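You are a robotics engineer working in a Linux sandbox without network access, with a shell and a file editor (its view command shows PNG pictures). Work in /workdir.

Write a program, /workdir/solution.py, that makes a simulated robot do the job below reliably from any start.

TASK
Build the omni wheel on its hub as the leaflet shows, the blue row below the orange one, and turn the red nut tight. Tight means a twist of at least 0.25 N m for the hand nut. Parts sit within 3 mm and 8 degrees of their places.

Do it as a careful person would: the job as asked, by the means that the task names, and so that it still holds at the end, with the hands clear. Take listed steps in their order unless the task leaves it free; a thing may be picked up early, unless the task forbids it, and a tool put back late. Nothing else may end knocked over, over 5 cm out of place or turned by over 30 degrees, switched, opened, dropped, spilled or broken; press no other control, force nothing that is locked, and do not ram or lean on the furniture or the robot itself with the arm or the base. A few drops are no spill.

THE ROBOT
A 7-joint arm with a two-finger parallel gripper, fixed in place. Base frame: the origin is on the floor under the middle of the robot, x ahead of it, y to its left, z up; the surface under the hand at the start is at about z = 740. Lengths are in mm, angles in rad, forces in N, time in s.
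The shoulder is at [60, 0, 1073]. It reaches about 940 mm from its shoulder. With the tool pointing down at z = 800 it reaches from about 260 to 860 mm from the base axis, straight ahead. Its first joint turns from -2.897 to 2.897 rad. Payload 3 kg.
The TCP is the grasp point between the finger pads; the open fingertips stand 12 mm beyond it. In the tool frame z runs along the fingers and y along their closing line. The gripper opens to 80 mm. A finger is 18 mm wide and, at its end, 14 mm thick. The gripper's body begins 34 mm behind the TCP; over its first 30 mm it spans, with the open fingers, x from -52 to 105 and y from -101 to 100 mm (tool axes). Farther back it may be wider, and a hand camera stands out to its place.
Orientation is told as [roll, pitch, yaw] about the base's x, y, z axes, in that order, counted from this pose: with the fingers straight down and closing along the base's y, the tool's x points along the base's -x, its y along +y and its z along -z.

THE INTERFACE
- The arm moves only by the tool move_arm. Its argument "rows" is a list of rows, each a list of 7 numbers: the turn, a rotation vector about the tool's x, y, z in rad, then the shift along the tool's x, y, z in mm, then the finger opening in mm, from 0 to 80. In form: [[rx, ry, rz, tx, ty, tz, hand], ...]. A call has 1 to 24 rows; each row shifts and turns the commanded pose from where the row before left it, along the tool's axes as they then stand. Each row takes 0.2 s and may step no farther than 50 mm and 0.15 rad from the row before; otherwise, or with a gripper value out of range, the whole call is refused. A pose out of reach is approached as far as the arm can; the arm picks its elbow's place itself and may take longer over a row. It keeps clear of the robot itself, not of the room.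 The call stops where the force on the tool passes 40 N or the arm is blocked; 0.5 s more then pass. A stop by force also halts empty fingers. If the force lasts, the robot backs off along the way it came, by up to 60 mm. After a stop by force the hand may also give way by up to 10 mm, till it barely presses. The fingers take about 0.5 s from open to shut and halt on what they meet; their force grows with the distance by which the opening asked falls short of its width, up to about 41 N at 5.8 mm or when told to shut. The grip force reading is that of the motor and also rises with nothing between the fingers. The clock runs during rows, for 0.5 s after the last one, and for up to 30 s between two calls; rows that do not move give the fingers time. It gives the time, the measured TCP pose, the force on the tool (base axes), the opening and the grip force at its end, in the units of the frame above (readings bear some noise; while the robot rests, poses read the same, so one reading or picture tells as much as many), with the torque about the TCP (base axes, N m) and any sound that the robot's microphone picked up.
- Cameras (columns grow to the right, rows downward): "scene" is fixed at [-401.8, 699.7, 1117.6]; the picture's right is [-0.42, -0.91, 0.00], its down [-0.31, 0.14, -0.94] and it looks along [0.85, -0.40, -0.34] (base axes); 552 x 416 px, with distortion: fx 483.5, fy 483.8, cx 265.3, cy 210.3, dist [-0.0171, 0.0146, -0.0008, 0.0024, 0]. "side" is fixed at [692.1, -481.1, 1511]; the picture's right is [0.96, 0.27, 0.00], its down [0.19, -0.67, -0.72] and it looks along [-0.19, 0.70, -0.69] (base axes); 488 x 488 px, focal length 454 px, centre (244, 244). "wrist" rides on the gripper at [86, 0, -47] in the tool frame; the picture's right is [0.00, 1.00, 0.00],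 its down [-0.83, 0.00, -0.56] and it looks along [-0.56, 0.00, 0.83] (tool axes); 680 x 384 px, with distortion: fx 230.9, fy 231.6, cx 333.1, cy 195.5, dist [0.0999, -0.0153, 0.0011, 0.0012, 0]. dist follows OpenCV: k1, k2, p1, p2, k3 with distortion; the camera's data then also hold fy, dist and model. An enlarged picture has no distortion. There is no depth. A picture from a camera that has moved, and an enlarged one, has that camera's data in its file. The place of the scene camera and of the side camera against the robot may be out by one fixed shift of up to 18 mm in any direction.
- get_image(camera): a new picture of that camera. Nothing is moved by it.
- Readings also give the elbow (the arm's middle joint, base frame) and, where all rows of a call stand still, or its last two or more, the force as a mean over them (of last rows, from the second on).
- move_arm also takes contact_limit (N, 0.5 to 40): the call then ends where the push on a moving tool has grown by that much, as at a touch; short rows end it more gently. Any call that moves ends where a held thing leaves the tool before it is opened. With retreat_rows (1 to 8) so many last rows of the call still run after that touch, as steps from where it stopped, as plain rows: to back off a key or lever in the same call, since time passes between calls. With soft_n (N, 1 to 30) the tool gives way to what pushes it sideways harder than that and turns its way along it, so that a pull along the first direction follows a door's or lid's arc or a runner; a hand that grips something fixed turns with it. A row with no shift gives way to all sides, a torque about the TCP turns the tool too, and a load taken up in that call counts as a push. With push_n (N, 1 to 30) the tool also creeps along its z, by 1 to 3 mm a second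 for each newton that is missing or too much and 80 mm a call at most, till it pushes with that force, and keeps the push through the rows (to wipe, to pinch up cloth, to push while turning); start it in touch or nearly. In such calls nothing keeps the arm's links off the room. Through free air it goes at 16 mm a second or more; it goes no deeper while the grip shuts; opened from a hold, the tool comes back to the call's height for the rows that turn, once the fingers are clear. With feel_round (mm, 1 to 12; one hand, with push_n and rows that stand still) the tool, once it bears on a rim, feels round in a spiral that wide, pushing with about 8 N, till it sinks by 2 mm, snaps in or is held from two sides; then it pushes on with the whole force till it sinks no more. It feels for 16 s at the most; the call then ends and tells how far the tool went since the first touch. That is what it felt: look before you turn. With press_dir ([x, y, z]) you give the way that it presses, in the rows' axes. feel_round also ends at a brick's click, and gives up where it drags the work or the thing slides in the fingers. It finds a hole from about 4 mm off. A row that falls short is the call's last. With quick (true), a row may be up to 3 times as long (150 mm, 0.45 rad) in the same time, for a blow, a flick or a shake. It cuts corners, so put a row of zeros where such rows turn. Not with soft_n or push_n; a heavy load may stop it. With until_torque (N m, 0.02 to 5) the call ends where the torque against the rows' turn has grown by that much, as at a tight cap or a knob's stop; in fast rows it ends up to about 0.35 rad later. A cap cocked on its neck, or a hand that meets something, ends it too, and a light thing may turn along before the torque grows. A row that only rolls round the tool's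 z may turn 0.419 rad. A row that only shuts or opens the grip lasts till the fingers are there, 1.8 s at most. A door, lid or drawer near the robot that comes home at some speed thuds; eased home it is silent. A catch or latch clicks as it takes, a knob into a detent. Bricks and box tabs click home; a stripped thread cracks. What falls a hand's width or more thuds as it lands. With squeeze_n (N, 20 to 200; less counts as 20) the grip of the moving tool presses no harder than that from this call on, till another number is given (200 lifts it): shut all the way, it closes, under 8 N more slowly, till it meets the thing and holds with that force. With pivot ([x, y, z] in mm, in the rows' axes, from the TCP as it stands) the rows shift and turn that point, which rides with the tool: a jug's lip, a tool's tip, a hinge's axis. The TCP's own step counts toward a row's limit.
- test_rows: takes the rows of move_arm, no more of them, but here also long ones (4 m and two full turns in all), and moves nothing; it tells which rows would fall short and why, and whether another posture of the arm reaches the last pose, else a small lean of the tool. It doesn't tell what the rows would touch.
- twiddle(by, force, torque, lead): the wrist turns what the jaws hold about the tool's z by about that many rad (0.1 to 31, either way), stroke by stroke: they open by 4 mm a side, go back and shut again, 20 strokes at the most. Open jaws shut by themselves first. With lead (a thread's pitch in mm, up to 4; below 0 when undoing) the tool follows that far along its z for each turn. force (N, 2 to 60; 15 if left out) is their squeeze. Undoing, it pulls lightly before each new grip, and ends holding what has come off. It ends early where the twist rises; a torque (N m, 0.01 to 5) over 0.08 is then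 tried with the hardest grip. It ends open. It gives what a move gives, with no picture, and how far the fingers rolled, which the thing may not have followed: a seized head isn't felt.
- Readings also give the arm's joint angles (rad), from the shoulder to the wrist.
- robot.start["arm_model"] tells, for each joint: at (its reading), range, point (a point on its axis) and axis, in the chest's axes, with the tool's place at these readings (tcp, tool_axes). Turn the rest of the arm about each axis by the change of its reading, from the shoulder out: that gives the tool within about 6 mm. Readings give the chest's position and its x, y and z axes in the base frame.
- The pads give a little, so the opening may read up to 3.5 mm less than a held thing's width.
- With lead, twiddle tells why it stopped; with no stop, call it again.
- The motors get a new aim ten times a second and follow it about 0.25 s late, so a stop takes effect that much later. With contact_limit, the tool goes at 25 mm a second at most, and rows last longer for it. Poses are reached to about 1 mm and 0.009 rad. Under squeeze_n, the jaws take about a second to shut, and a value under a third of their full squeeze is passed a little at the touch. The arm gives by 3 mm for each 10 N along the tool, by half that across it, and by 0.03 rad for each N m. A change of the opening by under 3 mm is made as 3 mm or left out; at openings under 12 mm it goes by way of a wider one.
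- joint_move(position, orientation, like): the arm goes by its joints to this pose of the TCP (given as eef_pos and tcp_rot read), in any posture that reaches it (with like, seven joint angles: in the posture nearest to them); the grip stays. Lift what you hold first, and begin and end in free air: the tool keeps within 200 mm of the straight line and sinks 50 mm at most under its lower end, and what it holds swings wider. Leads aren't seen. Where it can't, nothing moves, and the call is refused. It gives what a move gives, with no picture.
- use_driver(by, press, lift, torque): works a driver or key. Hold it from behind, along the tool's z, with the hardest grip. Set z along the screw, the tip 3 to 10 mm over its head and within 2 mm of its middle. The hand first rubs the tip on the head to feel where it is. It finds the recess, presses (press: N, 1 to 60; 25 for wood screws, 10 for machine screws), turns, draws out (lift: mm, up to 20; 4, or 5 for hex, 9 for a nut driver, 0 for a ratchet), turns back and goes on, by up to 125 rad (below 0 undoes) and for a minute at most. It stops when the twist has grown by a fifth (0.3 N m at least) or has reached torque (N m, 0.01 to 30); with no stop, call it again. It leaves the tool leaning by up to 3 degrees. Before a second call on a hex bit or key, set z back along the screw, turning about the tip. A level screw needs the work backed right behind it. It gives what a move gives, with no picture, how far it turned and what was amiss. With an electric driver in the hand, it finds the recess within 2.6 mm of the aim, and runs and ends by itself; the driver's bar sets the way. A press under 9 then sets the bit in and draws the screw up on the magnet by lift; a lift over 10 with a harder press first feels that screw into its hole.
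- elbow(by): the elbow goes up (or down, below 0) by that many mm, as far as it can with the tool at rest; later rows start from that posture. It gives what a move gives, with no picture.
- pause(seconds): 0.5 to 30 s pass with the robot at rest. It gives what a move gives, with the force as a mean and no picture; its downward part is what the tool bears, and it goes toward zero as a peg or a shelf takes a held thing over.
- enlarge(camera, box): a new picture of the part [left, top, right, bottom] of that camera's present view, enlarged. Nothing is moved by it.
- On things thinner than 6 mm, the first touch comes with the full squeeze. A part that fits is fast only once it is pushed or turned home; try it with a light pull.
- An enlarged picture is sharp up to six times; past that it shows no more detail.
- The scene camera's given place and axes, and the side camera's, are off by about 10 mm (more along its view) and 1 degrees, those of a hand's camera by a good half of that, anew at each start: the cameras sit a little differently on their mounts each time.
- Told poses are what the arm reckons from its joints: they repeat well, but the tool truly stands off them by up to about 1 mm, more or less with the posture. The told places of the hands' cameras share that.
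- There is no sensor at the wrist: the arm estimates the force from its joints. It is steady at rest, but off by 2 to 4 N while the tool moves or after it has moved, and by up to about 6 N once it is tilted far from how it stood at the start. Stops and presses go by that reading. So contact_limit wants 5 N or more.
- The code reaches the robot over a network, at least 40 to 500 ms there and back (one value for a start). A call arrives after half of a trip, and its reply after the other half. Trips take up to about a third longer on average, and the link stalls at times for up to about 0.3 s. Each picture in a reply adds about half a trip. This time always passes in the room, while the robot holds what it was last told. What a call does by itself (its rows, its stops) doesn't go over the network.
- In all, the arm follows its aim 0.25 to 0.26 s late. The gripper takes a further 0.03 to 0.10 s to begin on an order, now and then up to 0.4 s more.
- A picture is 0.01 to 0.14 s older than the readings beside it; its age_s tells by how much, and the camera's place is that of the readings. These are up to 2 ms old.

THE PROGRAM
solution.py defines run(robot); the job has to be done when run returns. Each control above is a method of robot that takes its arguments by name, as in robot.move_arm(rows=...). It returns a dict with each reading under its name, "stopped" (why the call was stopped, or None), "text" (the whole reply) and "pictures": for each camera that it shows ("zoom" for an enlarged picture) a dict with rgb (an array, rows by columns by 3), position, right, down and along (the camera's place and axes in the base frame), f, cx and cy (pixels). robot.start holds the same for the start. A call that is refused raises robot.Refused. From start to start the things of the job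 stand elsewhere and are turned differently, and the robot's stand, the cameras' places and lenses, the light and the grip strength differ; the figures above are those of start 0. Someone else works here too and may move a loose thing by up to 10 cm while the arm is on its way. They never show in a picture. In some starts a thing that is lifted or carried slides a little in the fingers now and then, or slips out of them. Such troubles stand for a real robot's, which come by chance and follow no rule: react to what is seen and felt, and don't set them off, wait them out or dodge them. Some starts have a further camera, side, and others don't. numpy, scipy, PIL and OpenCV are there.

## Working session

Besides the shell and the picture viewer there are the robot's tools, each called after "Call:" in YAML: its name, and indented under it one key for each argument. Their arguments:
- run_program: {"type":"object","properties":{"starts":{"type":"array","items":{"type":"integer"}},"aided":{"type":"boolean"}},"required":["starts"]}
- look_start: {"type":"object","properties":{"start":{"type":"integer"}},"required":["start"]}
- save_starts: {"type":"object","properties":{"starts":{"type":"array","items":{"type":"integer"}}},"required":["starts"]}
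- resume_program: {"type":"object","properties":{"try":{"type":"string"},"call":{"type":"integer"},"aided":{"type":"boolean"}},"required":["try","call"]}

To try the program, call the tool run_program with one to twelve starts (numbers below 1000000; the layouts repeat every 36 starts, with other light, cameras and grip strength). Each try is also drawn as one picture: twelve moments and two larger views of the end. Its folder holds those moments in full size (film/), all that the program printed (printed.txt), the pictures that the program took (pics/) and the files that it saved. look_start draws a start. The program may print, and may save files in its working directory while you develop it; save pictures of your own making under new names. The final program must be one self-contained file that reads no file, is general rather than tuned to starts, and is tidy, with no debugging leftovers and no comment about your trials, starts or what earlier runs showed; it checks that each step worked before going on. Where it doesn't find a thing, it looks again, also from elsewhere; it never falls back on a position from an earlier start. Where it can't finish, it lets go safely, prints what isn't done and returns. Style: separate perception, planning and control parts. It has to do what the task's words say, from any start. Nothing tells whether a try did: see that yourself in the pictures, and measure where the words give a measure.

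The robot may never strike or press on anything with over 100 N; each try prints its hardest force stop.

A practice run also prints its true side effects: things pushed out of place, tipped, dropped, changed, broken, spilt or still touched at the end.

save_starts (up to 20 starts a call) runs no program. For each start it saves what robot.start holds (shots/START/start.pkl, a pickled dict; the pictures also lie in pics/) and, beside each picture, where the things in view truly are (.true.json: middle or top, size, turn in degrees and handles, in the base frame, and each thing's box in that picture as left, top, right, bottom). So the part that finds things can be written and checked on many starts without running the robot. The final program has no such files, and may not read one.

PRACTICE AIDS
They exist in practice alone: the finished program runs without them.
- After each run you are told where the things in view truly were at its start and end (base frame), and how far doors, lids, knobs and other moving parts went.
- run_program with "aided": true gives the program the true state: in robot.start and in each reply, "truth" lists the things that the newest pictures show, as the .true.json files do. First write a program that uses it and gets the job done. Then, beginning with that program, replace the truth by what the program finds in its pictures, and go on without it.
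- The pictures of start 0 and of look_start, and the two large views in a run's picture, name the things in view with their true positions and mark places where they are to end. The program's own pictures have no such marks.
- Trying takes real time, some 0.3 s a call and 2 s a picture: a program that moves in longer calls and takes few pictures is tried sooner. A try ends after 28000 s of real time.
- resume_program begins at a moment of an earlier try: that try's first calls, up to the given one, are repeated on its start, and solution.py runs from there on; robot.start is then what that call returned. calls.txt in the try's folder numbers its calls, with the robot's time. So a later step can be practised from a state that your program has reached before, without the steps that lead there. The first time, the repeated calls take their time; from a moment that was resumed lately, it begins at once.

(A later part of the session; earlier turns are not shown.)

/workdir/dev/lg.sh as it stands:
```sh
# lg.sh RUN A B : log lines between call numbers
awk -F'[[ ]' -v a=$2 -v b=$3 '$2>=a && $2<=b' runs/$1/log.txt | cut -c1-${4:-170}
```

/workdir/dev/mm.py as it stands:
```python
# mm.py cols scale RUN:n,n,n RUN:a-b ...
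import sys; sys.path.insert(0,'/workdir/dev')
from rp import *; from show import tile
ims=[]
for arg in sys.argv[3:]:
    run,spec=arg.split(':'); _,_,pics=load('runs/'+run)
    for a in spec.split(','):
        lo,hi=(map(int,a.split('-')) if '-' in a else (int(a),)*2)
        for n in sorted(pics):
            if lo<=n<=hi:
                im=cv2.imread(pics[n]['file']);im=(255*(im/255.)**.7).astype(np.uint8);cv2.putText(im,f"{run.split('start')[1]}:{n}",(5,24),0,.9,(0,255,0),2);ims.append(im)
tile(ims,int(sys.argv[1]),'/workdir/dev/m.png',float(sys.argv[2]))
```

Call:
run_program:
  starts: [336,337,340,342,343,344]

```text
start 336: the program ran to its end; ended at 1048 s after 798 calls; force stops 0; side effects: none; picture: runs/037_start336/film.png
truly, at the start (base frame, mm): slotted carrier middle [284.0, 439.0, 747.0], turned -47.0 degrees; wheel roller middle [396.0, 327.0, 751.0], turned -60.0 degrees; wheel roller middle [871.0, 151.0, 751.0], turned 14.0 degrees; wheel roller middle [534.0, 220.0, 755.0], turned -141.0 degrees; wheel roller middle [753.0, 296.0, 751.0], turned -101.0 degrees; wheel roller middle [862.0, 56.0, 751.0], turned -100.0 degrees; wheel roller middle [522.0, 305.0, 751.0], turned -140.0 degrees; plain cover middle [160.0, 647.0, 744.0], turned -59.0 degrees; slotted carrier middle [400.0, 572.0, 747.0], turned -129.0 degrees; wheel roller middle [441.0, 153.0, 751.0], turned 100.0 degrees; wheel roller middle [825.0, 203.0, 751.0], turned -110.0 degrees; wheel roller middle [584.0, 31.0, 751.0], turned -173.0 degrees; wheel roller middle [626.0, 423.0, 751.0], turned 33.0 degrees; wheel roller middle [396.0, 212.0, 751.0], turned -142.0 degrees; wheel roller middle [454.0, 251.0, 751.0], turned 33.0 degrees;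 plain cover middle [275.0, 803.0, 744.0], turned -139.0 degrees
truly, at the end (base frame, mm): slotted carrier middle [470.0, 414.0, 781.0], turned -45.0 degrees; wheel roller middle [533.0, 430.0, 785.0], turned -75.0 degrees; wheel roller middle [407.0, 430.0, 808.0], turned 75.0 degrees; wheel roller middle [487.0, 351.0, 808.0], turned -165.0 degrees; wheel roller middle [516.0, 367.0, 785.0], turned -135.0 degrees; wheel roller middle [424.0, 368.0, 808.0], turned -45.0 degrees; wheel roller middle [453.0, 477.0, 808.0], turned -165.0 degrees; plain cover middle [470.0, 414.0, 792.0], turned -165.0 degrees; slotted carrier middle [470.0, 414.0, 804.0], turned -165.0 degrees; wheel roller middle [453.0, 351.0, 785.0], turned 165.0 degrees; wheel roller middle [516.0, 460.0, 808.0], turned -44.0 degrees; wheel roller middle [533.0, 397.0, 808.0], turned -105.0 degrees; wheel roller middle [488.0, 476.0, 785.0], turned -15.0 degrees; wheel roller middle [407.0, 396.0, 785.0], turned -76.0 degrees; wheel roller middle [425.0, 460.0, 785.0], turned 45.0 degrees; plain cover middle [384.0, 508.0, 783.0], turned -113.0 degrees
[117 202s] Trying again: dropped for a test.
[210 308s] Trying again: dropped for a test.
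[338 452s] Trying again: dropped for a test.
[417 558s] Trying again: dropped for a test.
[547 722s] Trying again: dropped for a test.
[704 923s] Trying again: dropped for a test.
[798 1048s] Stopped at the orange cover: the part can't be found.

start 337: the program ran to its end; ended at 1436 s after 876 calls; force stops 0; side effects: none; picture: runs/037_start337/film.png
truly, at the start (base frame, mm): slotted carrier middle [177.0, 431.0, 747.0], turned 86.0 degrees; wheel roller middle [277.0, 318.0, 751.0], turned -131.0 degrees; wheel roller middle [359.0, 310.0, 751.0], turned 106.0 degrees; wheel roller middle [562.0, 155.0, 755.0], turned 80.0 degrees; wheel roller middle [572.0, 374.0, 751.0], turned -50.0 degrees; wheel roller middle [542.0, 14.0, 751.0], turned -94.0 degrees; wheel roller middle [579.0, 437.0, 751.0], turned 123.0 degrees; plain cover middle [67.0, 664.0, 744.0], turned 145.0 degrees; slotted carrier middle [351.0, 571.0, 747.0], turned -63.0 degrees; wheel roller middle [388.0, 181.0, 751.0], turned -164.0 degrees; wheel roller middle [454.0, 130.0, 751.0], turned 153.0 degrees; wheel roller middle [787.0, 173.0, 751.0], turned -169.0 degrees; wheel roller middle [487.0, 56.0, 751.0], turned 34.0 degrees; wheel roller middle [795.0, 46.0, 751.0], turned 128.0 degrees; wheel roller middle [428.0, 257.0, 751.0], turned 48.0 degrees; plain cover middle [251.0, 752.0, 744.0], turned -52.0 degrees
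truly, at the end (base frame, mm): slotted carrier middle [435.0, 378.0, 781.0], turned 74.0 degrees; wheel roller middle [390.0, 426.0, 785.0], turned -137.0 degrees; wheel roller middle [479.0, 331.0, 785.0], turned 44.0 degrees; wheel roller middle [450.0, 315.0, 808.0], turned 14.0 degrees; wheel roller middle [454.0, 440.0, 785.0], turned -17.0 degrees; wheel roller middle [482.0, 423.0, 808.0], turned -46.0 degrees; wheel roller middle [373.0, 397.0, 808.0], turned -106.0 degrees; plain cover middle [435.0, 378.0, 792.0], turned 74.0 degrees; slotted carrier middle [435.0, 378.0, 804.0], turned -106.0 degrees; wheel roller middle [371.0, 363.0, 785.0], turned 103.0 degrees; wheel roller middle [417.0, 315.0, 785.0], turned 163.0 degrees; wheel roller middle [420.0, 441.0, 808.0], turned -166.0 degrees; wheel roller middle [497.0, 360.0, 808.0], turned 73.0 degrees; wheel roller middle [388.0, 334.0, 808.0], turned 134.0 degrees; wheel roller middle [497.0, 394.0, 785.0], turned 104.0 degrees; plain cover middle [435.0, 378.0, 815.0], turned -106.0 degrees
[112 221s] Trying again: dropped for a test.
[229 383s] Trying again: dropped for a test.
[349 557s] Trying again: dropped for a test.
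[430 679s] Trying again: dropped for a test.
[568 874s] Trying again: dropped for a test.
[706 1069s] Trying again: dropped for a test.
[801 1216s] Trying again: dropped for a test.
[875 1434s] The wheel is built and its nut is tight.

start 340: the program ran to its end; ended at 1108 s after 747 calls; force stops 0; side effects: none; picture: runs/037_start340/film.png
truly, at the start (base frame, mm): slotted carrier middle [339.0, 136.0, 747.0], turned -154.0 degrees; wheel roller middle [491.0, -441.0, 751.0], turned 119.0 degrees; wheel roller middle [535.0, -553.0, 751.0], turned 88.0 degrees; wheel roller middle [336.0, -440.0, 751.0], turned 1.0 degrees; wheel roller middle [668.0, -309.0, 751.0], turned -147.0 degrees; wheel roller middle [287.0, -15.0, 751.0], turned -30.0 degrees; wheel roller middle [403.0, -467.0, 751.0], turned 89.0 degrees; plain cover middle [336.0, 397.0, 744.0], turned 159.0 degrees; slotted carrier middle [553.0, 150.0, 747.0], turned -103.0 degrees; wheel roller middle [302.0, -320.0, 751.0], turned 69.0 degrees; wheel roller middle [305.0, -225.0, 751.0], turned -105.0 degrees; wheel roller middle [358.0, -46.0, 751.0], turned -180.0 degrees; wheel roller middle [425.0, -138.0, 751.0], turned 4.0 degrees; wheel roller middle [351.0, -124.0, 751.0], turned 49.0 degrees; wheel roller middle [605.0, -121.0, 751.0], turned -66.0 degrees; plain cover middle [537.0, 367.0, 744.0], turned -89.0 degrees
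truly, at the end (base frame, mm): slotted carrier middle [475.0, -40.0, 781.0], turned 150.0 degrees; wheel roller middle [508.0, 17.0, 808.0], turned 150.0 degrees; wheel roller middle [443.0, -96.0, 808.0], turned 151.0 degrees; wheel roller middle [442.0, 16.0, 808.0], turned 30.0 degrees; wheel roller middle [541.0, -40.0, 808.0], turned -89.0 degrees; wheel roller middle [474.0, 25.0, 785.0], turned 0.0 degrees; wheel roller middle [411.0, -40.0, 808.0], turned 90.0 degrees; plain cover middle [475.0, -40.0, 792.0], turned 90.0 degrees; slotted carrier middle [475.0, -40.0, 804.0], turned -150.0 degrees; wheel roller middle [476.0, -106.0, 785.0], turned -180.0 degrees; wheel roller middle [419.0, -8.0, 785.0], turned -120.0 degrees; wheel roller middle [531.0, -73.0, 785.0], turned -120.0 degrees; wheel roller middle [419.0, -72.0, 785.0], turned -59.0 degrees; wheel roller middle [532.0, -8.0, 785.0], turned 120.0 degrees; wheel roller middle [514.0, -21.0, 771.0], turned -132.0 degrees; plain cover middle [537.0, 367.0, 744.0], turned -89.0 degrees
ured one).
[258 403s] Trying again: a move was cut short (stopped in row 19: the held thing left the tool; the commanded pose is now the measured one).
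[311 476s] Trying again: a move was cut short (stopped in row 4: the held thing left the tool; the commanded pose is now the measured one).
[390 587s] Trying again: dropped for a test.
[471 705s] Trying again: dropped for a test.
[589 865s] Trying again: dropped for a test.
[747 1107s] Stopped at the orange row's rollers: the part can't be found.

start 342: the program ran to its end; ended at 1049 s after 782 calls; force stops 0; side effects: none; picture: runs/037_start342/film.png
truly, at the start (base frame, mm): slotted carrier middle [285.0, 234.0, 747.0], turned -20.0 degrees; wheel roller middle [874.0, 73.0, 751.0], turned -19.0 degrees; wheel roller middle [480.0, 11.0, 751.0], turned -124.0 degrees; wheel roller middle [691.0, -6.0, 751.0], turned 79.0 degrees; wheel roller middle [570.0, 344.0, 751.0], turned 9.0 degrees; wheel roller middle [413.0, 37.0, 751.0], turned 153.0 degrees; wheel roller middle [815.0, 46.0, 751.0], turned -72.0 degrees; plain cover middle [77.0, 447.0, 744.0], turned 130.0 degrees; slotted carrier middle [370.0, 457.0, 747.0], turned -117.0 degrees; wheel roller middle [774.0, 100.0, 751.0], turned 87.0 degrees; wheel roller middle [670.0, -75.0, 751.0], turned 116.0 degrees; wheel roller middle [749.0, 180.0, 751.0], turned -173.0 degrees; wheel roller middle [370.0, 127.0, 751.0], turned -151.0 degrees; wheel roller middle [658.0, 256.0, 751.0], turned -45.0 degrees; wheel roller middle [512.0, 385.0, 751.0], turned 168.0 degrees; plain cover middle [314.0, 721.0, 744.0], turned 38.0 degrees
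truly, at the end (base frame, mm): slotted carrier middle [435.0, 308.0, 781.0], turned -46.0 degrees; wheel roller middle [498.0, 293.0, 808.0], turned -103.0 degrees; wheel roller middle [418.0, 245.0, 785.0], turned -16.0 degrees; wheel roller middle [372.0, 322.0, 808.0], turned 77.0 degrees; wheel roller middle [498.0, 324.0, 785.0], turned 104.0 degrees; wheel roller middle [372.0, 291.0, 785.0], turned 104.0 degrees; wheel roller middle [454.0, 246.0, 808.0], turned 17.0 degrees; plain cover middle [435.0, 308.0, 792.0], turned 14.0 degrees; slotted carrier middle [435.0, 308.0, 804.0], turned -103.0 degrees; wheel roller middle [416.0, 369.0, 808.0], turned -163.0 degrees; wheel roller middle [391.0, 260.0, 808.0], turned -43.0 degrees; wheel roller middle [479.0, 355.0, 808.0], turned 137.0 degrees; wheel roller middle [452.0, 371.0, 785.0], turned 164.0 degrees; wheel roller middle [390.0, 355.0, 785.0], turned -136.0 degrees; wheel roller middle [481.0, 262.0, 785.0], turned 45.0 degrees; plain cover middle [435.0, 308.0, 815.0], turned 17.0 degrees
[97 161s] Trying again: dropped for a test.
[217 293s] Trying again: dropped for a test.
[357 456s] Trying again: dropped for a test.
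[419 531s] Trying again: dropped for a test.
[516 636s] Trying again: dropped for a test.
[617 748s] Trying again: dropped for a test.
[645 781s] Trying again: there is no clear way.
[713 862s] Trying again: dropped for a test.
[781 1048s] The wheel is built and its nut is tight.

start 343: the program ran to its end; ended at 1294 s after 835 calls; force stops 0; side effects: none; picture: runs/037_start343/film.png
truly, at the start (base frame, mm): slotted carrier middle [209.0, 350.0, 747.0], turned 48.0 degrees; wheel roller middle [534.0, 332.0, 751.0], turned 138.0 degrees; wheel roller middle [735.0, -83.0, 751.0], turned -149.0 degrees; wheel roller middle [296.0, 257.0, 751.0], turned 90.0 degrees; wheel roller middle [410.0, 133.0, 751.0], turned 86.0 degrees; wheel roller middle [367.0, 358.0, 751.0], turned 110.0 degrees; wheel roller middle [709.0, 189.0, 751.0], turned -58.0 degrees; plain cover middle [65.0, 521.0, 744.0], turned -105.0 degrees; slotted carrier middle [314.0, 489.0, 747.0], turned -49.0 degrees; wheel roller middle [552.0, 375.0, 751.0], turned 128.0 degrees; wheel roller middle [448.0, 57.0, 751.0], turned -72.0 degrees; wheel roller middle [803.0, 49.0, 751.0], turned 89.0 degrees; wheel roller middle [507.0, -13.0, 751.0], turned 159.0 degrees; wheel roller middle [463.0, 459.0, 751.0], turned 114.0 degrees; wheel roller middle [427.0, 222.0, 751.0], turned 176.0 degrees; plain cover middle [241.0, 717.0, 744.0], turned 0.0 degrees
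truly, at the end (base frame, mm): slotted carrier middle [435.0, 307.0, 781.0], turned 13.0 degrees; wheel roller middle [498.0, 323.0, 785.0], turned -76.0 degrees; wheel roller middle [389.0, 263.0, 808.0], turned -46.0 degrees; wheel roller middle [449.0, 245.0, 808.0], turned -167.0 degrees; wheel roller middle [390.0, 354.0, 785.0], turned 44.0 degrees; wheel roller middle [482.0, 352.0, 808.0], turned 133.0 degrees; wheel roller middle [416.0, 245.0, 785.0], turned -17.0 degrees; plain cover middle [435.0, 308.0, 792.0], turned -167.0 degrees; slotted carrier middle [435.0, 308.0, 804.0], turned -47.0 degrees; wheel roller middle [480.0, 260.0, 785.0], turned 43.0 degrees; wheel roller middle [372.0, 291.0, 785.0], turned -77.0 degrees; wheel roller middle [373.0, 325.0, 808.0], turned -107.0 degrees; wheel roller middle [497.0, 290.0, 808.0], turned -107.0 degrees; wheel roller middle [453.0, 370.0, 785.0], turned 164.0 degrees; wheel roller middle [419.0, 371.0, 808.0], turned -166.0 degrees; plain cover middle [435.0, 308.0, 815.0], turned -47.0 degrees
[152 262s] Trying again: dropped for a test.
[270 413s] Trying again: dropped for a test.
[375 557s] Trying again: dropped for a test.
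[404 593s] Trying again: dropped for a test.
[538 763s] Trying again: dropped for a test.
[684 966s] Trying again: dropped for a test.
[746 1060s] Trying again: dropped for a test.
[834 1292s] The wheel is built and its nut is tight.

start 344: the program ran to its end; ended at 1029 s after 812 calls; force stops 0; side effects: none; picture: runs/037_start344/film.png
truly, at the start (base frame, mm): slotted carrier middle [128.0, 418.0, 747.0], turned -32.0 degrees; wheel roller middle [405.0, 52.0, 751.0], turned -111.0 degrees; wheel roller middle [385.0, 110.0, 751.0], turned 29.0 degrees; wheel roller middle [586.0, 344.0, 751.0], turned 65.0 degrees; wheel roller middle [600.0, 64.0, 751.0], turned 72.0 degrees; wheel roller middle [391.0, 488.0, 751.0], turned -57.0 degrees; wheel roller middle [449.0, 301.0, 751.0], turned 36.0 degrees; plain cover middle [-34.0, 615.0, 744.0], turned 7.0 degrees; slotted carrier middle [285.0, 564.0, 747.0], turned -146.0 degrees; wheel roller middle [295.0, 269.0, 751.0], turned 65.0 degrees; wheel roller middle [539.0, 383.0, 751.0], turned -106.0 degrees; wheel roller middle [687.0, 100.0, 751.0], turned -138.0 degrees; wheel roller middle [651.0, 270.0, 751.0], turned 19.0 degrees; wheel roller middle [211.0, 265.0, 751.0], turned 35.0 degrees; wheel roller middle [510.0, -15.0, 751.0], turned -32.0 degrees; plain cover middle [137.0, 735.0, 744.0], turned 45.0 degrees
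truly, at the end (base frame, mm): slotted carrier middle [365.0, 378.0, 781.0], turned -47.0 degrees; wheel roller middle [350.0, 441.0, 808.0], turned 13.0 degrees; wheel roller middle [409.0, 331.0, 785.0], turned 44.0 degrees; wheel roller middle [346.0, 316.0, 785.0], turned -17.0 degrees; wheel roller middle [303.0, 397.0, 808.0], turned 73.0 degrees; wheel roller middle [427.0, 394.0, 785.0], turned -77.0 degrees; wheel roller middle [426.0, 360.0, 808.0], turned 73.0 degrees; plain cover middle [364.0, 379.0, 792.0], turned -46.0 degrees; slotted carrier middle [364.0, 378.0, 804.0], turned -167.0 degrees; wheel roller middle [383.0, 440.0, 785.0], turned -16.0 degrees; wheel roller middle [320.0, 425.0, 785.0], turned -137.0 degrees; wheel roller middle [378.0, 315.0, 808.0], turned -167.0 degrees; wheel roller middle [411.0, 423.0, 808.0], turned 133.0 degrees; wheel roller middle [302.0, 362.0, 785.0], turned 104.0 degrees; wheel roller middle [318.0, 334.0, 808.0], turned 133.0 degrees; plain cover middle [364.0, 378.0, 815.0], turned 73.0 degrees
[96 150s] Trying again: dropped for a test.
[217 268s] Trying again: dropped for a test.
[342 403s] Trying again: dropped for a test.
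[435 507s] Trying again: dropped for a test.
[561 640s] Trying again: dropped for a test.
[687 779s] Trying again: dropped for a test.
[769 872s] Trying again: dropped for a test.
[811 1028s] The wheel is built and its nut is tight.
```

```bash
cd /workdir; for s in 336 337 340 342 343 344; do echo == $s; grep -h "DROP\|FALLEN\|Trying\|gone\|Stopped" runs/037_start$s/log.txt | grep -v "for a test" | cut -c1-110 | head -20; done
```

```text
== 336
[115 199s] DROP blueCarrier r 0 [469.4 414.4 875.8]
[208 305s] DROP roller r 92 [403.5 349.5 845.3]
[336 449s] DROP blueCover r 73 [409.8 456.8 866.3]
[415 555s] DROP orangeCarrier r 101 [428.3 506.8 876. ]
[434 577s] FALLEN orangeCarrier [416.4 536.2 768.4] yaw 3.7 tilt 21.8 q 0.88
[545 720s] DROP roller r 90 [537.8 355.8 875.2]
[702 920s] DROP orangeCover r 57 [435.2 459.3 874.4]
[721 938s] FALLEN None
[798 1048s] FALLEN None
[798 1048s] Stopped at the orange cover: the part can't be found.
== 337
[110 218s] DROP blueCarrier r 75 [360.7 392.  874.5]
[227 380s] DROP roller r 106 [376.6 289.3 845.8]
[347 554s] DROP blueCover r 97 [357.4 437.4 866.3]
[428 676s] DROP orangeCarrier r 1 [434.  378.4 875.1]
[447 700s] FALLEN orangeCarrier [434.7 378.  809.4] yaw -15.3 tilt 9.4 q 0.73
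[566 872s] DROP roller r 91 [465.6 293.  878.4]
[704 1066s] DROP orangeCover r 19 [426.5 395.6 870.3]
[723 1090s] FALLEN orangeCover [424.7 394.1 832.7] yaw -10.8 tilt 21.3 q 0.73
[799 1213s] DROP nut r 20 [443.8 360.  871.6]
[818 1237s] FALLEN nut [453.3 342.8 820.7] yaw 6.2 tilt 2.7 q 0.62
== 340
[89 162s]  gone
[103 187s] DROP blueCarrier r 57 [437.5   3.1 876.2]
[127 217s] FALLEN blueCarrier [437.7   7.9 790.9] yaw 32.7 tilt 42.1 q 0.71
[211 338s] Trying again: a move was cut short (stopped in row 7: the held thing left the tool; the commanded p
[258 403s] Trying again: a move was cut short (stopped in row 19: the held thing left the tool; the commanded 
[311 476s] Trying again: a move was cut short (stopped in row 4: the held thing left the tool; the commanded p
[388 584s] DROP blueCover r 39 [464.7  -2.3 871. ]
[469 702s] DROP orangeCarrier r 91 [510.9  43.7 875.9]
[587 862s] DROP roller r 73 [411.3 -75.8 846.2]
[747 1107s] Stopped at the orange row's rollers: the part can't be found.
== 342
[95 159s] DROP blueCarrier r 51 [390.  284.8 875.6]
[215 291s] DROP roller r 97 [383.  226.1 845.6]
[355 454s] DROP blueCover r 37 [400.3 319.8 877.4]
[417 528s] DROP orangeCarrier r 2 [433.6 308.8 876.4]
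[514 633s] DROP roller r 89 [425.6 220.3 845.7]
[615 746s] DROP orangeCover r 72 [414.3 376.8 869.3]
[645 781s] Trying again: there is no clear way.
[711 859s] DROP nut r 51 [451.6 259.7 865.7]
[730 876s] FALLEN nut [452.4 258.6 820.8] yaw 9.3 tilt 3.8 q 0.59
== 343
[150 259s] DROP blueCarrier r 96 [340.7 325.8 875.8]
[268 411s] DROP roller r 84 [353.4 286.2 846.2]
[373 554s] DROP blueCover r 2 [434.  306.2 871.2]
[402 590s] DROP orangeCarrier r 91 [383.6 383.7 875.6]
[421 611s] FALLEN orangeCarrier [349.1 415.4 770.9] yaw -13.6 tilt 23.1 q 0.72
[536 761s] DROP roller r 88 [494.8 244.2 874.8]
[602 848s]  gone
[682 963s] DROP orangeCover r 37 [418.6 341.9 868.6]
[744 1057s] DROP nut r 37 [449.6 274.2 865.6]
[763 1078s] FALLEN nut [450.6 273.  819.2] yaw 9.7 tilt 4.0 q 0.67
== 344
[94 147s] DROP blueCarrier r 100 [265.5 395.8 876.3]
[215 266s] DROP roller r 99 [274.9 335.1 845.1]
[340 401s] DROP blueCover r 37 [332.5 398.8 868. ]
[359 418s] FALLEN blueCover [273.6 450.9 769.3] yaw -29.0 tilt 23.2 q 0.82
[433 505s] DROP orangeCarrier r 84 [330.  455.7 875.7]
[452 524s] FALLEN orangeCarrier [320.9 489.1 771.5] yaw -0.3 tilt 24.6 q 0.70
[559 638s] DROP roller r 69 [376.3 310.8 877.6]
[685 776s] DROP orangeCover r 88 [317.3 452.7 867.7]
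[767 870s] DROP nut r 2 [365.3 379.7 875. ]
```

```bash
cd /workdir && ls dev/src dev | head -120 && cat dev/build.sh && wc -l dev/src/*.py && cat dev/t_fall.py
```

```text
dev:
an.py
build.sh
cases.py
e1.py
e2.py
e3.py
e30.py
e31.py
e32.py
e33.py
e34.py
e36.py
e37.py
e38.py
e39.py
e4.py
e40.py
e41.py
e5.py
e50.py
e51.py
e52.py
e6.py
e7.py
ed.py
err012.pkl
fit1.py
fit2.py
fit3.py
leafchk.py
lg.sh
m.png
m2.png
mm.py
mont.py
ortho.py
rect.py
resume.py
rp.py
seat.pkl
show.py
src
src_bak28
src_bak29
stock.py
t1.py
t10.py
t11.py
t12.py
t13.py
t14.py
t15.py
t16.py
t17.py
t18.py
t19.py
t2.py
t20.py
t21.py
t22.py
t23.py
t24.py
t25.py
t26.py
t27.py
t28.py
t29.py
t3.py
t30.py
t31.py
t32.py
t33.py
t34.py
t35.py
t36.py
t37.py
t38.py
t39.py
t4.py
t40.py
t41.py
t42.py
t43.py
t44.py
t45.py
t46.py
t47.py
t48.py
t49.py
t5.py
t50.py
t51.py
t52.py
t53.py
t54.py
t55.py
t56.py
t57.py
t6.py
t7.py
t8.py
t9.py
t_326.py
t_fall.py
t_slips.py
t_under.py
t_under2.py
vis0.py
wrap.py
x004.npy
x1.py
x2.py
xblue.py
xdrop.py
xdrop2.py
xfar.py
xhand.py
xlib.py
xone.py
#!/bin/sh
cd /workdir
if [ "$1" = final ]; then cat dev/src/*.py > solution.py; else cat dev/src/*.py dev/wrap.py > solution.py; fi
python -m pyflakes solution.py 2>/dev/null; python -c "import ast;ast.parse(open('solution.py').read())"
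   355 dev/src/1_model.py
   822 dev/src/2_perception.py
   495 dev/src/3_planning.py
   145 dev/src/4_control.py
   708 dev/src/5_job.py
  2525 total
from t_under import *
import re
for run in sorted(glob.glob('runs/036_start*')):
    V,log,pics,tb=views(run);step=0
    for l in log.split('\n'):
        m=re.search(r'STEP (\d)',l)
        if m: step=int(m.group(1))
        if 'FALLEN' in l:
            n=int(l[1:].split()[0]);ns=[k for k in sorted(pics) if k<=n][-2:]
            s=scene_at(run,step);shape={2:CARRIER['blue'],4:COVER['blue'],5:CARRIER['orange'],7:COVER['orange'],8:NUT}[step]
            vs=[V(k) for k in ns];v=vs[-1]
            ray=v.rays([[v.picture['rgb'].shape[1]/2,v.picture['rgb'].shape[0]/2]])[0];foot=v.eye+ray*(tb+40-v.eye[2])/ray[2]-40*UP
            t0=time.time();r=spot_fallen(shape,vs,foot,s)
            print(run[-3:],n,l[l.index('FALLEN')+7:][-48:],'->',G['_f'](r)[-48:],round(time.time()-t0))
```

```bash
cd /workdir && sh dev/lg.sh 037_start336 695 800 200 | cut -c1-220 | head -120
```

```text
[696 910s]   feel short 0.7 [266.6 687.8 755.2] [0.1, 1.6, -0.7]
[698 914s]  picked final=True gap 56.9 open 74 tilt 0 hand [ 0.   0.  14.5] yaw -90
[699 914s]   held [-0.1  0.6 14.8] moved [0.5 0.6 0.1] turn [-0.1  0.2 -0.3] q 0.63
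[702 920s] DROP orangeCover r 57 [435.2 459.3 874.4]
[704 923s] Trying again: dropped for a test.
[715 932s] ONHUB orangeCover [469.7 414.4 802.7] yaw -14.3 tilt 0.2 q 0.83 dz -8.7 dyaw -0.1
[721 938s] FALLEN None
[798 1048s] FALLEN None
[798 1048s] Stopped at the orange cover: the part can't be found.
[798 1048s] Not done: the orange cover, the red nut.
[798 1048s] cpu 146
```

```bash
cd /workdir && ls runs/037_start336 runs/037_start336/pics | tail -40 && python dev/mm.py 2 1 037_start336:715-724 && grep -n "def spot_fallen" -A95 dev/src/2_perception.py
```

```text
792_wrist.json
792_wrist.png
795_wrist.json
795_wrist.png
798_wrist.json
798_wrist.png
801_wrist.json
801_wrist.png
804_wrist.json
804_wrist.png
807_wrist.json
807_wrist.png
810_wrist.json
810_wrist.png
813_wrist.json
813_wrist.png
817_wrist.json
817_wrist.png
820_wrist.json
820_wrist.png
823_wrist.json
823_wrist.png
826_wrist.json
826_wrist.png
829_wrist.json
829_wrist.png
832_wrist.json
832_wrist.png
835_wrist.json
835_wrist.png
838_wrist.json
838_wrist.png
841_wrist.json
841_wrist.png
844_wrist.json
844_wrist.png
847_zoom.json
847_zoom.png
850_zoom.json
850_zoom.png
475:def spot_fallen(shape, views, foot, scene):
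476-    """The plate or the nut, if it lies or leans anyhow round this point of the table."""
477-    known = [thing.pose.apply(thing.shape.height * UP) for thing in scene.mounted + scene.loose]
478-    fits = (fit_pose(shape, rough.pose, views, (10, 10, 10, 0.2, 0.2, 0.2), (4, 2.5, 1.2, 0.6))
479-            for tilt in (0.3, 0.7) for rough in climb_to_contrast(shape, views, foot, tilt))
480-    new = (found for found in fits if found.quality > 0.4 and found.pose.R[2, 2] > 0.2 and all(
481-        np.linalg.norm(found.pose.apply(shape.height * UP) - top) > 5 for top in known))
482-    return first_good(new, 0.7)
483-
484-
485-def seek_roller(view, centres, span, tilts=(0.0,)):
486-    """The likeliest rough poses of a roller within span of one of the centres, the best first."""
487-    guesses = [Pose(centre, rot("z", yaw) @ rot("y", tilt))
488-               for centre in centres for yaw in np.arange(12) * np.pi / 12 for tilt in tilts]
489-    found = [search_pose(ROLLER, guess, view, (span, span, 0, 0, 0, 0), 2.0) for guess in guesses]
490-    found.sort(key=lambda thing: -thing.quality)
491-    return [thing.pose for thing in found[:1 + len(tilts)] if thing.quality > 0.18]
492-
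493-
494-def first_good(fits, enough=0.85):
495-    """The first fit of this quality, or else the best."""
496-    tried = []
497-    for thing in fits:
498-        tried.append(thing)
499-        if thing.quality > enough:
500-            break
501-    return best_of(tried)
502-
503-
504-def behind_rails(view, scene, point):
505-    """The view without those rails of the rack that stand between the eye and the point."""
506-    if scene.rack is None or flat_distance(point, scene.rack.pose.p) > 160:
507-        return view
508-    near, far = scene.rack.pose.inv().apply([view.eye, point])[:, 1]
509-    return view.without(rail for rail, y in zip(scene.rack.solids(), RAIL_PLACES)
510-                        if (near - y) * (far - y) < 0 and abs(far - y) < 45)
511-
512-
513-def locate_roller(guess, views, scene):
514-    """A roller's exact pose. It is taken to lie on the floor unless the views show otherwise."""
515-    views = [behind_rails(view, scene, guess.p) for view in views]
516-    best = fit_pose(ROLLER, upright(guess), views, ANY_ROLLER_POSE, (4, 2.5, 1.2, 0.6))
517-    sight, fits = best.pose.p - views[-1].eye, []
518-    for floor in scene.table + np.array([0.0, RACK_FLOOR, BASE_FLOOR]):
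519-        drop = floor + ROLLER.rest - best.pose.p[2]
520-        level = Pose.level(*(best.pose.p + sight * drop / sight[2]), best.pose.yaw)
521-        if abs(drop) < max(16, 0.09 * np.linalg.norm(sight)) and scene.floor(level.p) == floor:
522-            fits.append(fit_pose(ROLLER, level, views, (10, 10, 0.1, 0.01, 0.01, 0.3)))
523-    lying = best_of(fits)
524-    if lying and (lying.pose.p[2] > best.pose.p[2] or lying.quality > best.quality - 0.12):
525-        best = replace(lying, quality=max(lying.quality, best.quality))
526-    return replace(best, pose=upright(best.pose))
527-
528-
529-def is_black(roller):
530-    """Whether the side of its barrel that faces the camera shows nothing bright."""
531-    view, skin = roller.view, ROLLER.skin[::3]
532-    sight = unit(roller.pose.inv().apply(view.eye) * [0, 1, 1])
533-    points = roller.pose.apply(skin[(skin @ sight > 8) & (np.abs(skin[:, 0]) < 14)])
534-    light = sample(view.channel("bright", 0.7), view.project(points)) * view.shows(points)
535-    return np.percentile(light, 97) < 0.4
536-
537-
538-def pin_pairs(view, scene, fixture):
539-    """Rough poses of rollers on the rack or the base, where their pins show better than they do."""
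540-    x, y = (np.arange(-half, half) for half in fixture.shape.cloud.max(0)[:2] + 26)
541-    level = standing(fixture.pose, scene.floor(fixture.pose.p) + ROLLER.rest)
542-    points = level.apply(np.dstack([*np.meshgrid(x, y), np.zeros((len(y), len(x)))]))
543-    light = -sample(view.channel("dark", 0.6), view.project(points))
544-    ring = cv2.circle(np.zeros((13, 13), np.uint8), (6, 6), 6, 1)
545-    glint = (light - cv2.dilate(light, ring)) * view.shows(points)
546-    pins = points[(glint > 0.06) & (glint == cv2.dilate(glint, np.ones((7, 7))))]
547-    pairs = [Pose.level(*(a + b) / 2, np.arctan2(b[1] - a[1], b[0] - a[0]))
548-             for a, b in itertools.combinations(pins, 2) if 40 < np.linalg.norm(b - a) < 52]
549-    return [pose for pose in pairs if is_black(Thing(ROLLER, pose, view=view))]
550-
551-
552-def spot_rollers(view, scene, farthest):
553-    """By their outline, which must fit best on the dark base, or by their pins."""
554-    guesses = []
555-    for _, pose in match_outline(view, scene, "black", ROLLER.rings, scene.table + 12, np.pi, 0.3,
556-                                 cell=3.0, band=6.0):
557-        rough = Thing(ROLLER, standing(pose, scene.floor(pose.p) + ROLLER.rest), view=view)
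558-        if rough.range < farthest + 20 and is_on_bench(rough, scene):
559-            on_base = scene.base.is_under(pose.p, 10)
560-            least = 0.82 if on_base else 0.6 if scene.in_rack(pose.p) else 0.74
561-            clear = behind_rails(view, scene, pose.p)
562-            guesses += [(guess, least) for guess in seek_roller(clear, [rough.pose.p], 14.0)[:1]]
563-    for fixture in filter(None, (scene.rack, scene.base)):
564-        if np.linalg.norm(fixture.pose.p - view.eye) < 450:
565-            guesses += [(guess, 0.55) for guess in pin_pairs(view, scene, fixture)]
566-    fits = [(locate_roller(guess, [view], scene), least) for guess, least in guesses]
567-    return distinct([fit for fit, least in fits if fit.quality > least and is_black(fit)], 15)
568-
569-
570-def spot_strays(views, scene, level, free_seats):
```

```bash
cd /workdir && grep -n "def seek_fallen" -B45 -A50 dev/src/5_job.py; cat dev/t_under.py dev/an.py
```

```text
135-        arm.opening = 28.0
136-        arm.move(Pose(plate.pose.p + (reach + 14) * UP, arm.aim.R))
137-        felt = arm.press(8.0)
138-        table = arm.pose.p[2] - reach
139-        arm.move(arm.aim.raised(40))
140-        if not felt or abs(table - self.scene.table) > 6:
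141-            raise Mishap("the plate wasn't felt where it was seen")
142-        return table
143-
144-    def find_hub(self):
145-        """Measures the hub from straight above, till two views agree."""
146-        scene, found = self.scene, []
147-        for turn in (0.0, 1.2, 0.6, -0.6, 1.8):
148-            scene.hub = Thing(HUB, scene.base.pose.raised(FLANGE_HEIGHT))
149-            flange = scene.hub.pose.p
150-            self.go_and_face(flange, 230, leaning(flange, bearing(flange) + turn, 0.42))
151-            if not found:
152-                view = self.arm.look()
153-                scene.base = spot_base([view], scene) or scene.base
154-            hub = locate_hub(scene.base, self.arm.zoom(surround(scene.hub, 10)))
155-            for other in found:
156-                turned = wrap(other.pose.yaw - hub.pose.yaw, SECTOR)
157-                if (flat_distance(hub.pose.p, other.pose.p) < 1.5 and abs(turned) < 1.5 * DEG
158-                        and min(hub.quality, other.quality) > 0.5):
159-                    middle = (hub.pose.p + other.pose.p) / 2
160-                    hub.pose = Pose.level(*middle, hub.pose.yaw + turned / 2)
161-                    scene.hub, scene.base.pose.p[:2] = hub, hub.pose.p[:2]
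162-                    return update_scene(scene, view)
163-            found.append(hub)
164-        raise Mishap("the hub couldn't be measured")
165-
166-    def lying(self, shape):
167-        return [thing for thing in self.scene.loose if thing.shape is shape]
168-
169-    def search(self, is_done, near):
170-        """Looks over the table from close by, beginning at near, until is_done says so."""
171-        for point, like in plan_search(self.scene, near):
172-            if is_done():
173-                break
174-            try:
175-                self.observe(point, 270.0, like)
176-            except Mishap:
177-                self.back_off()
178-        return is_done()
179-
180:    def seek_fallen(self, shape, near):
181-        """Looks from two sides for a plate or the nut that may have fallen onto something."""
182-        if shape is ROLLER or self.lying(shape):
183-            return
184-        foot, views = np.array([*near[:2], self.scene.table]), []
185-        middle = foot + 40 * UP
186-        for turn, pitch in ((1.2, 0.0), (0.0, 0.42)):
187-            self.go_and_face(middle, 280.0, leaning(middle, bearing(middle) + turn, pitch))
188-            views.append(self.arm.zoom(middle + at_height(regular(8, 130 + shape.radius), 0.0)))
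189-        self.scene.loose += filter(None, [spot_fallen(shape, views, foot, self.scene)])
190-
191-    def promising(self, shape):
192-        """The things of this shape that haven't failed twice, the nearest to the hub first."""
193-        hub = self.scene.hub.pose.p
194-        return sorted((thing for thing in self.lying(shape) if sum(
195-            flat_distance(thing.pose.p, place) < 20 for place in self.setbacks) < 2),
196-            key=lambda thing: flat_distance(thing.pose.p, hub))
197-
198-    def find(self, shape):
199-        """The promising things of this shape. If none is known, looks for one."""
200-        near = self.last_place.get(shape, self.scene.base.pose.p)
201-        self.seek_fallen(shape, near)
202-        if not self.search(lambda: self.promising(shape), near):
203-            self.setbacks.clear()
204-            self.seek_fallen(shape, self.scene.hub.pose.p)
205-        if not self.lying(shape):
206-            raise GiveUp("the part can't be found")
207-        return self.promising(shape)
208-
209-    # ---- Picking up and laying down ----
210-
211-    def pick(self, thing):
212-        """Looks at the thing twice on the way in, grasps and lifts it; False if it is gone."""
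213-        arm, scene, shape = self.arm, self.scene, thing.shape
214-        self.last_place[shape] = thing.pose.p
215-        self.setbacks.append(thing.pose.p)
216-        first = next(plan_grasps(scene, thing, arm.aim), None)
217-        overview = self.observe(thing.pose.p, like=first and thing.pose @ first.hand)
218-        if thing not in scene.loose or thing.shape is not shape:
219-            return False
220-        for _ in range(3):
221-            grasp = self.go_to_first(plan_grasps(scene, thing, arm.aim),
222-                                     lambda g: (thing.pose @ g.hand).along(z=-APPROACH),
223-                                     lambda g: g.opening)
224-            if not self.measure(thing, [overview, arm.zoom(surround(thing, 10))]):
225-                self.observe(thing.pose.p, 270.0)
226-                return False
227-            room = Room(scene, thing)
228-            lift = plan_lift(scene, room, thing)
229-            if lift and np.isfinite(grasp_cost(room, thing, grasp, lift)):
230-                break
from an import *
import pickle,time,glob
U=G['_unpack']
def scene_at(run,step):
    c=pickle.load(open(run+'/check.pkl','rb'))
    d=next((d for d in c.values() if d['step']==step),None)
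    if d is None: return None
    s=Scene(table=d['table'],leaflet=Solid(d['leaflet']));s.rack,s.base,s.hub=map(U,d['fix'])
    s.mounted=list(map(U,d['mounted']));s.landmarks=d['landmarks'];return s
def cases(s,shape,n,rng):
    out=[]
    while len(out)<n:
        a=rng.uniform(0,2*np.pi);yaw=rng.uniform(0,np.pi)
        u=np.array([np.cos(a),np.sin(a),0])
        loc=s.base.pose.R.T@u
        if shape is ROLLER and rng.random()<0.6:
            side=abs(loc[0])/45>abs(loc[1])/60
            yaw=s.base.pose.yaw+(np.pi/2 if side else 0)+rng.normal(0,0.1)
        base=s.base.solids()[0]
        for r in np.arange(40,130,0.5):
            t=Thing(shape,Pose.level(*(s.hub.pose.p+r*u)[:2],s.table+shape.rest,yaw))
            if base.distance(t.cloud())>0: break
        r+=rng.choice([0,0,3,8,15,25])
        t=Thing(shape,Pose.level(*(s.hub.pose.p+r*u)[:2],s.table+shape.rest,yaw))
        if s.rack.is_under(t.pose.p,25): continue
        out.append((r,wrap(a-bearing(s.hub.pose.p)),wrap(yaw-a-np.pi/2,np.pi),t))
    return out
if __name__=='__main__':
  rng=np.random.default_rng(0)
  for shape,step in ((NUT,8),(ROLLER,6)):
    res=[];t0=time.time()
    for run in sorted(glob.glob('runs/029_start*'))[:12:2]+['runs/029_start325']:
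        s=scene_at(run,step)
        if s is None: continue
        for r,a,y,t in cases(s,shape,12,rng):
            s.loose=[t];here=leaning(s.hub.pose.p+200*UP,0)
            g=next(plan_grasps(s,t,here),None)
            res.append((r,a/DEG,y/DEG,g is not None,g and (t.pose@g.hand).tilt/DEG,plan_lift(s,Room(s,t),t) is not None))
    res.sort()
    print('nut' if shape is NUT else 'roller',sum(x[3] for x in res),len(res),'cpu',round(time.time()-t0))
    print(' FAIL',' '.join(f"{r:.0f}/{a:.0f}/{y:.0f}{'' if l else 'L'}" for r,a,y,ok,tl,l in res if not ok))
    if len(sys.argv)>1: print(' OK',' '.join(f"{r:.0f}/{a:.0f}/{y:.0f}:{tl:.0f}" for r,a,y,ok,tl,l in res if ok))
"""analysis helper: from an import *; V,log,pics,tb=views(run)"""
import sys,re; sys.path.insert(0,'/workdir/dev')
from rp import *; from show import tile
G=program(); globals().update({k:v for k,v in G.items() if not k.startswith('__') and k not in('print','run')})
np.set_printoptions(precision=2,suppress=True,linewidth=200)
def toolof(r): return Pose(r['eef_pos'],Rotation.from_euler('xyz',r['tcp_rot']).as_matrix()@FINGERS_DOWN)
def views(run):
    start,rec,pics=load(run);log=open(run+'/log.txt').read()
    cam=Camera(start['pictures']['wrist'],toolof(start))
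    c=pickle.load(open(run+'/check.pkl','rb'));d=list(c.values())[-1]
    cam.error=Pose(*d['error']);cam.table_colour=d['colour']
    gaps={};n=0;g=80
    for name,k,r in rec:
        if isinstance(r,dict): n+=1;g=r.get('finger_gap',g);gaps[n]=g
    return (lambda n:View(cam,rgb(pics[n]),gaps[n])),log,pics,d['table']
```

View /workdir/dev/m.png

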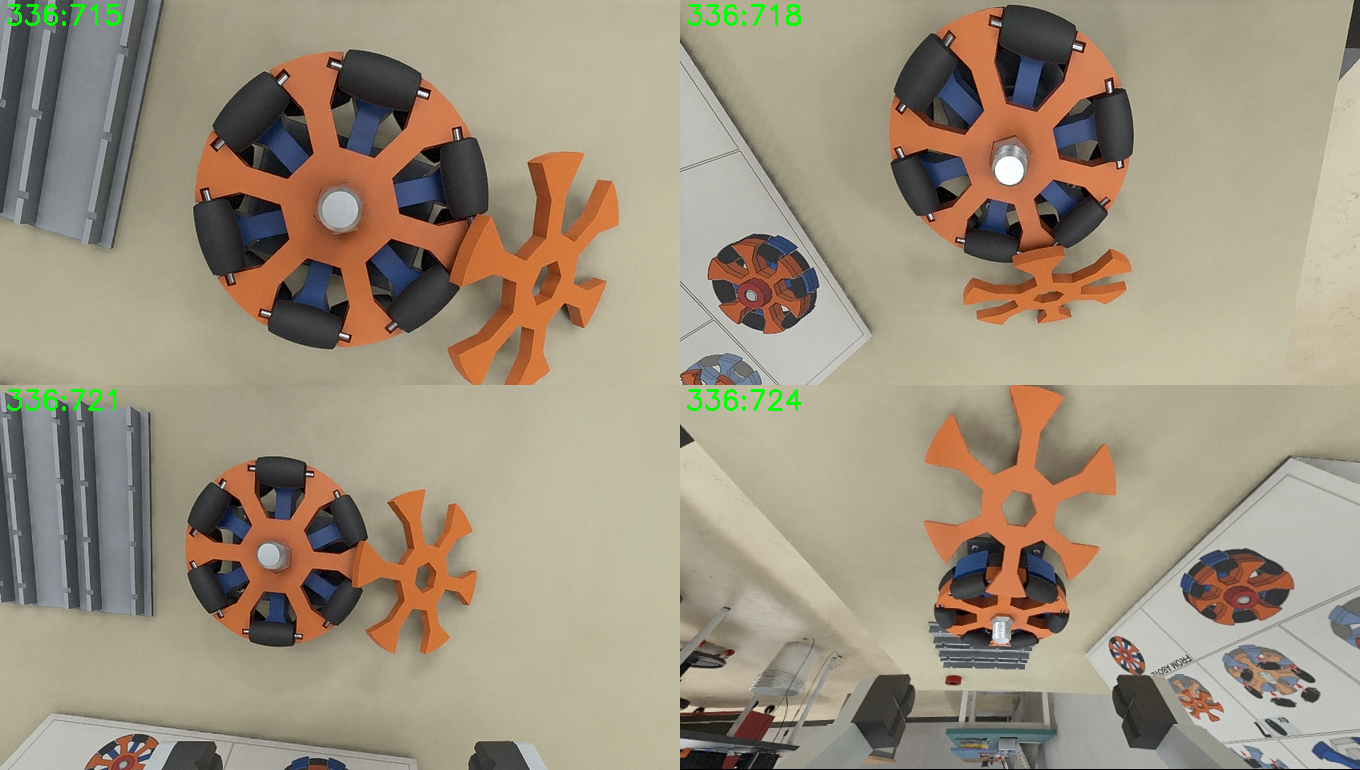

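```bash
cd /workdir && sed -n 405,474p dev/src/2_perception.py
```

```text
def plates_in(views, scene):
    return distinct([plate for view in views for colour in COVER
                     for plate in spot_plates(view, scene, colour)], 60)


def identify_plate(rough):
    """The plate exactly, as a carrier or a cover."""
    view, colour = rough.view, rough.shape.shade
    fits = [locate_flat(Thing(kind[colour], rough.pose), [view], 7.0) for kind in (CARRIER, COVER)]
    return fits[0] if has_slots(fits[0]) else fits[1]


def locate_flat(thing, views, span=0.0):
    """A plate's or nut's exact pose. It is taken to lie flat unless the views show otherwise."""
    shape, guess = thing.shape, thing.pose
    spans = span, span, 0, 0, 0, span / shape.radius
    start = search_pose(shape, guess, views[0], spans, 1.5).pose
    found = fit_pose(shape, guess, views, on_table(lift=0.5 * len(views)), start=start)
    if found.quality < 0.6:
        tilted = fit_pose(shape, guess, views, (10, 10, 8, 0.1, 0.1, 0.3), (5, 3, 2, 1, 0.6), start)
        found = tilted if tilted.quality > found.quality + 0.2 else found
    return found


def spot_nuts(view, scene):
    matches = match_outline(view, scene, "red", NUT.rings[:1], scene.table + 12, 0.1, 0.5)
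    return [locate_flat(Thing(NUT, standing(pose, scene.floor(pose.p))), [view], 6.0)
            for _, pose in matches]


def leaning_axes(guesses):
    """The axes of guesses that are given as a place, a tilt about x and y, and a yaw."""
    return from_rotvec(guesses[..., 3:] * [1, 1, 0]) @ from_rotvec(guesses[..., 3:] * UP)


def contrasts(shape, guesses, views, step):
    """For each guess, how much more the shape's colour shows inside its outline than outside."""
    thin, axes, total = max(1, len(shape.points) // 60), leaning_axes(guesses), 0.0
    points, outward, places = shape.points[::thin], shape.outward[::thin], guesses[:, None, :3]
    for view in views:
        shows_side = (((view.eye - places) @ axes - points) * outward).sum(-1, keepdims=True) > 0
        outline = points - shows_side * shape.height * UP
        inner, outer = (view.project(places + side @ axes.swapaxes(1, 2))
                        for side in (outline - step * outward, outline + step * outward))
        scale = view.picture["f"] / np.linalg.norm(places.mean(0) - view.eye)
        image = view.channel(shape.shade, 0.6 * step * scale)
        fall = np.clip(sample(image, inner) - sample(image, outer), -0.1, 0.3)
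        total += (fall * sample(view.clear, inner) * sample(view.clear, outer)).mean(1)
    return total


def climb_to_contrast(shape, views, foot, tilt):
    """The shape at the best poses that many guesses round foot, of about this tilt, climb to."""
    random = np.random.default_rng(0)
    spans = np.array([130, 130, 45, tilt, tilt, shape.period / 2])
    guesses = np.r_[foot + 45 * UP, 0, 0, 0] + random.uniform(-spans, spans, (30000, 6))
    guesses = guesses[np.argsort(-contrasts(shape, guesses, views, 6.0))[:200]]
    for step in np.geomspace(6.0, 1.5, 16):
        sizes = step * np.array([0.5, 0.5, 0.8, *np.array([1.0, 1.0, 0.5]) / shape.radius])
        tried = guesses[:, None] + random.normal(0, sizes, (len(guesses), 40, 6))
        tried[:, 0] = guesses
        scores = contrasts(shape, tried.reshape(-1, 6), views, step).reshape(-1, 40)
        kept = np.argsort(-scores.max(1))[:int(0.93 * len(guesses))]
        guesses = tried[kept, scores[kept].argmax(1)]
    return distinct([Thing(shape, Pose(guess[:3], leaning_axes(guess)), score)
                     for guess, score in zip(guesses, scores[kept].max(1))], 4.0)[:8]
```

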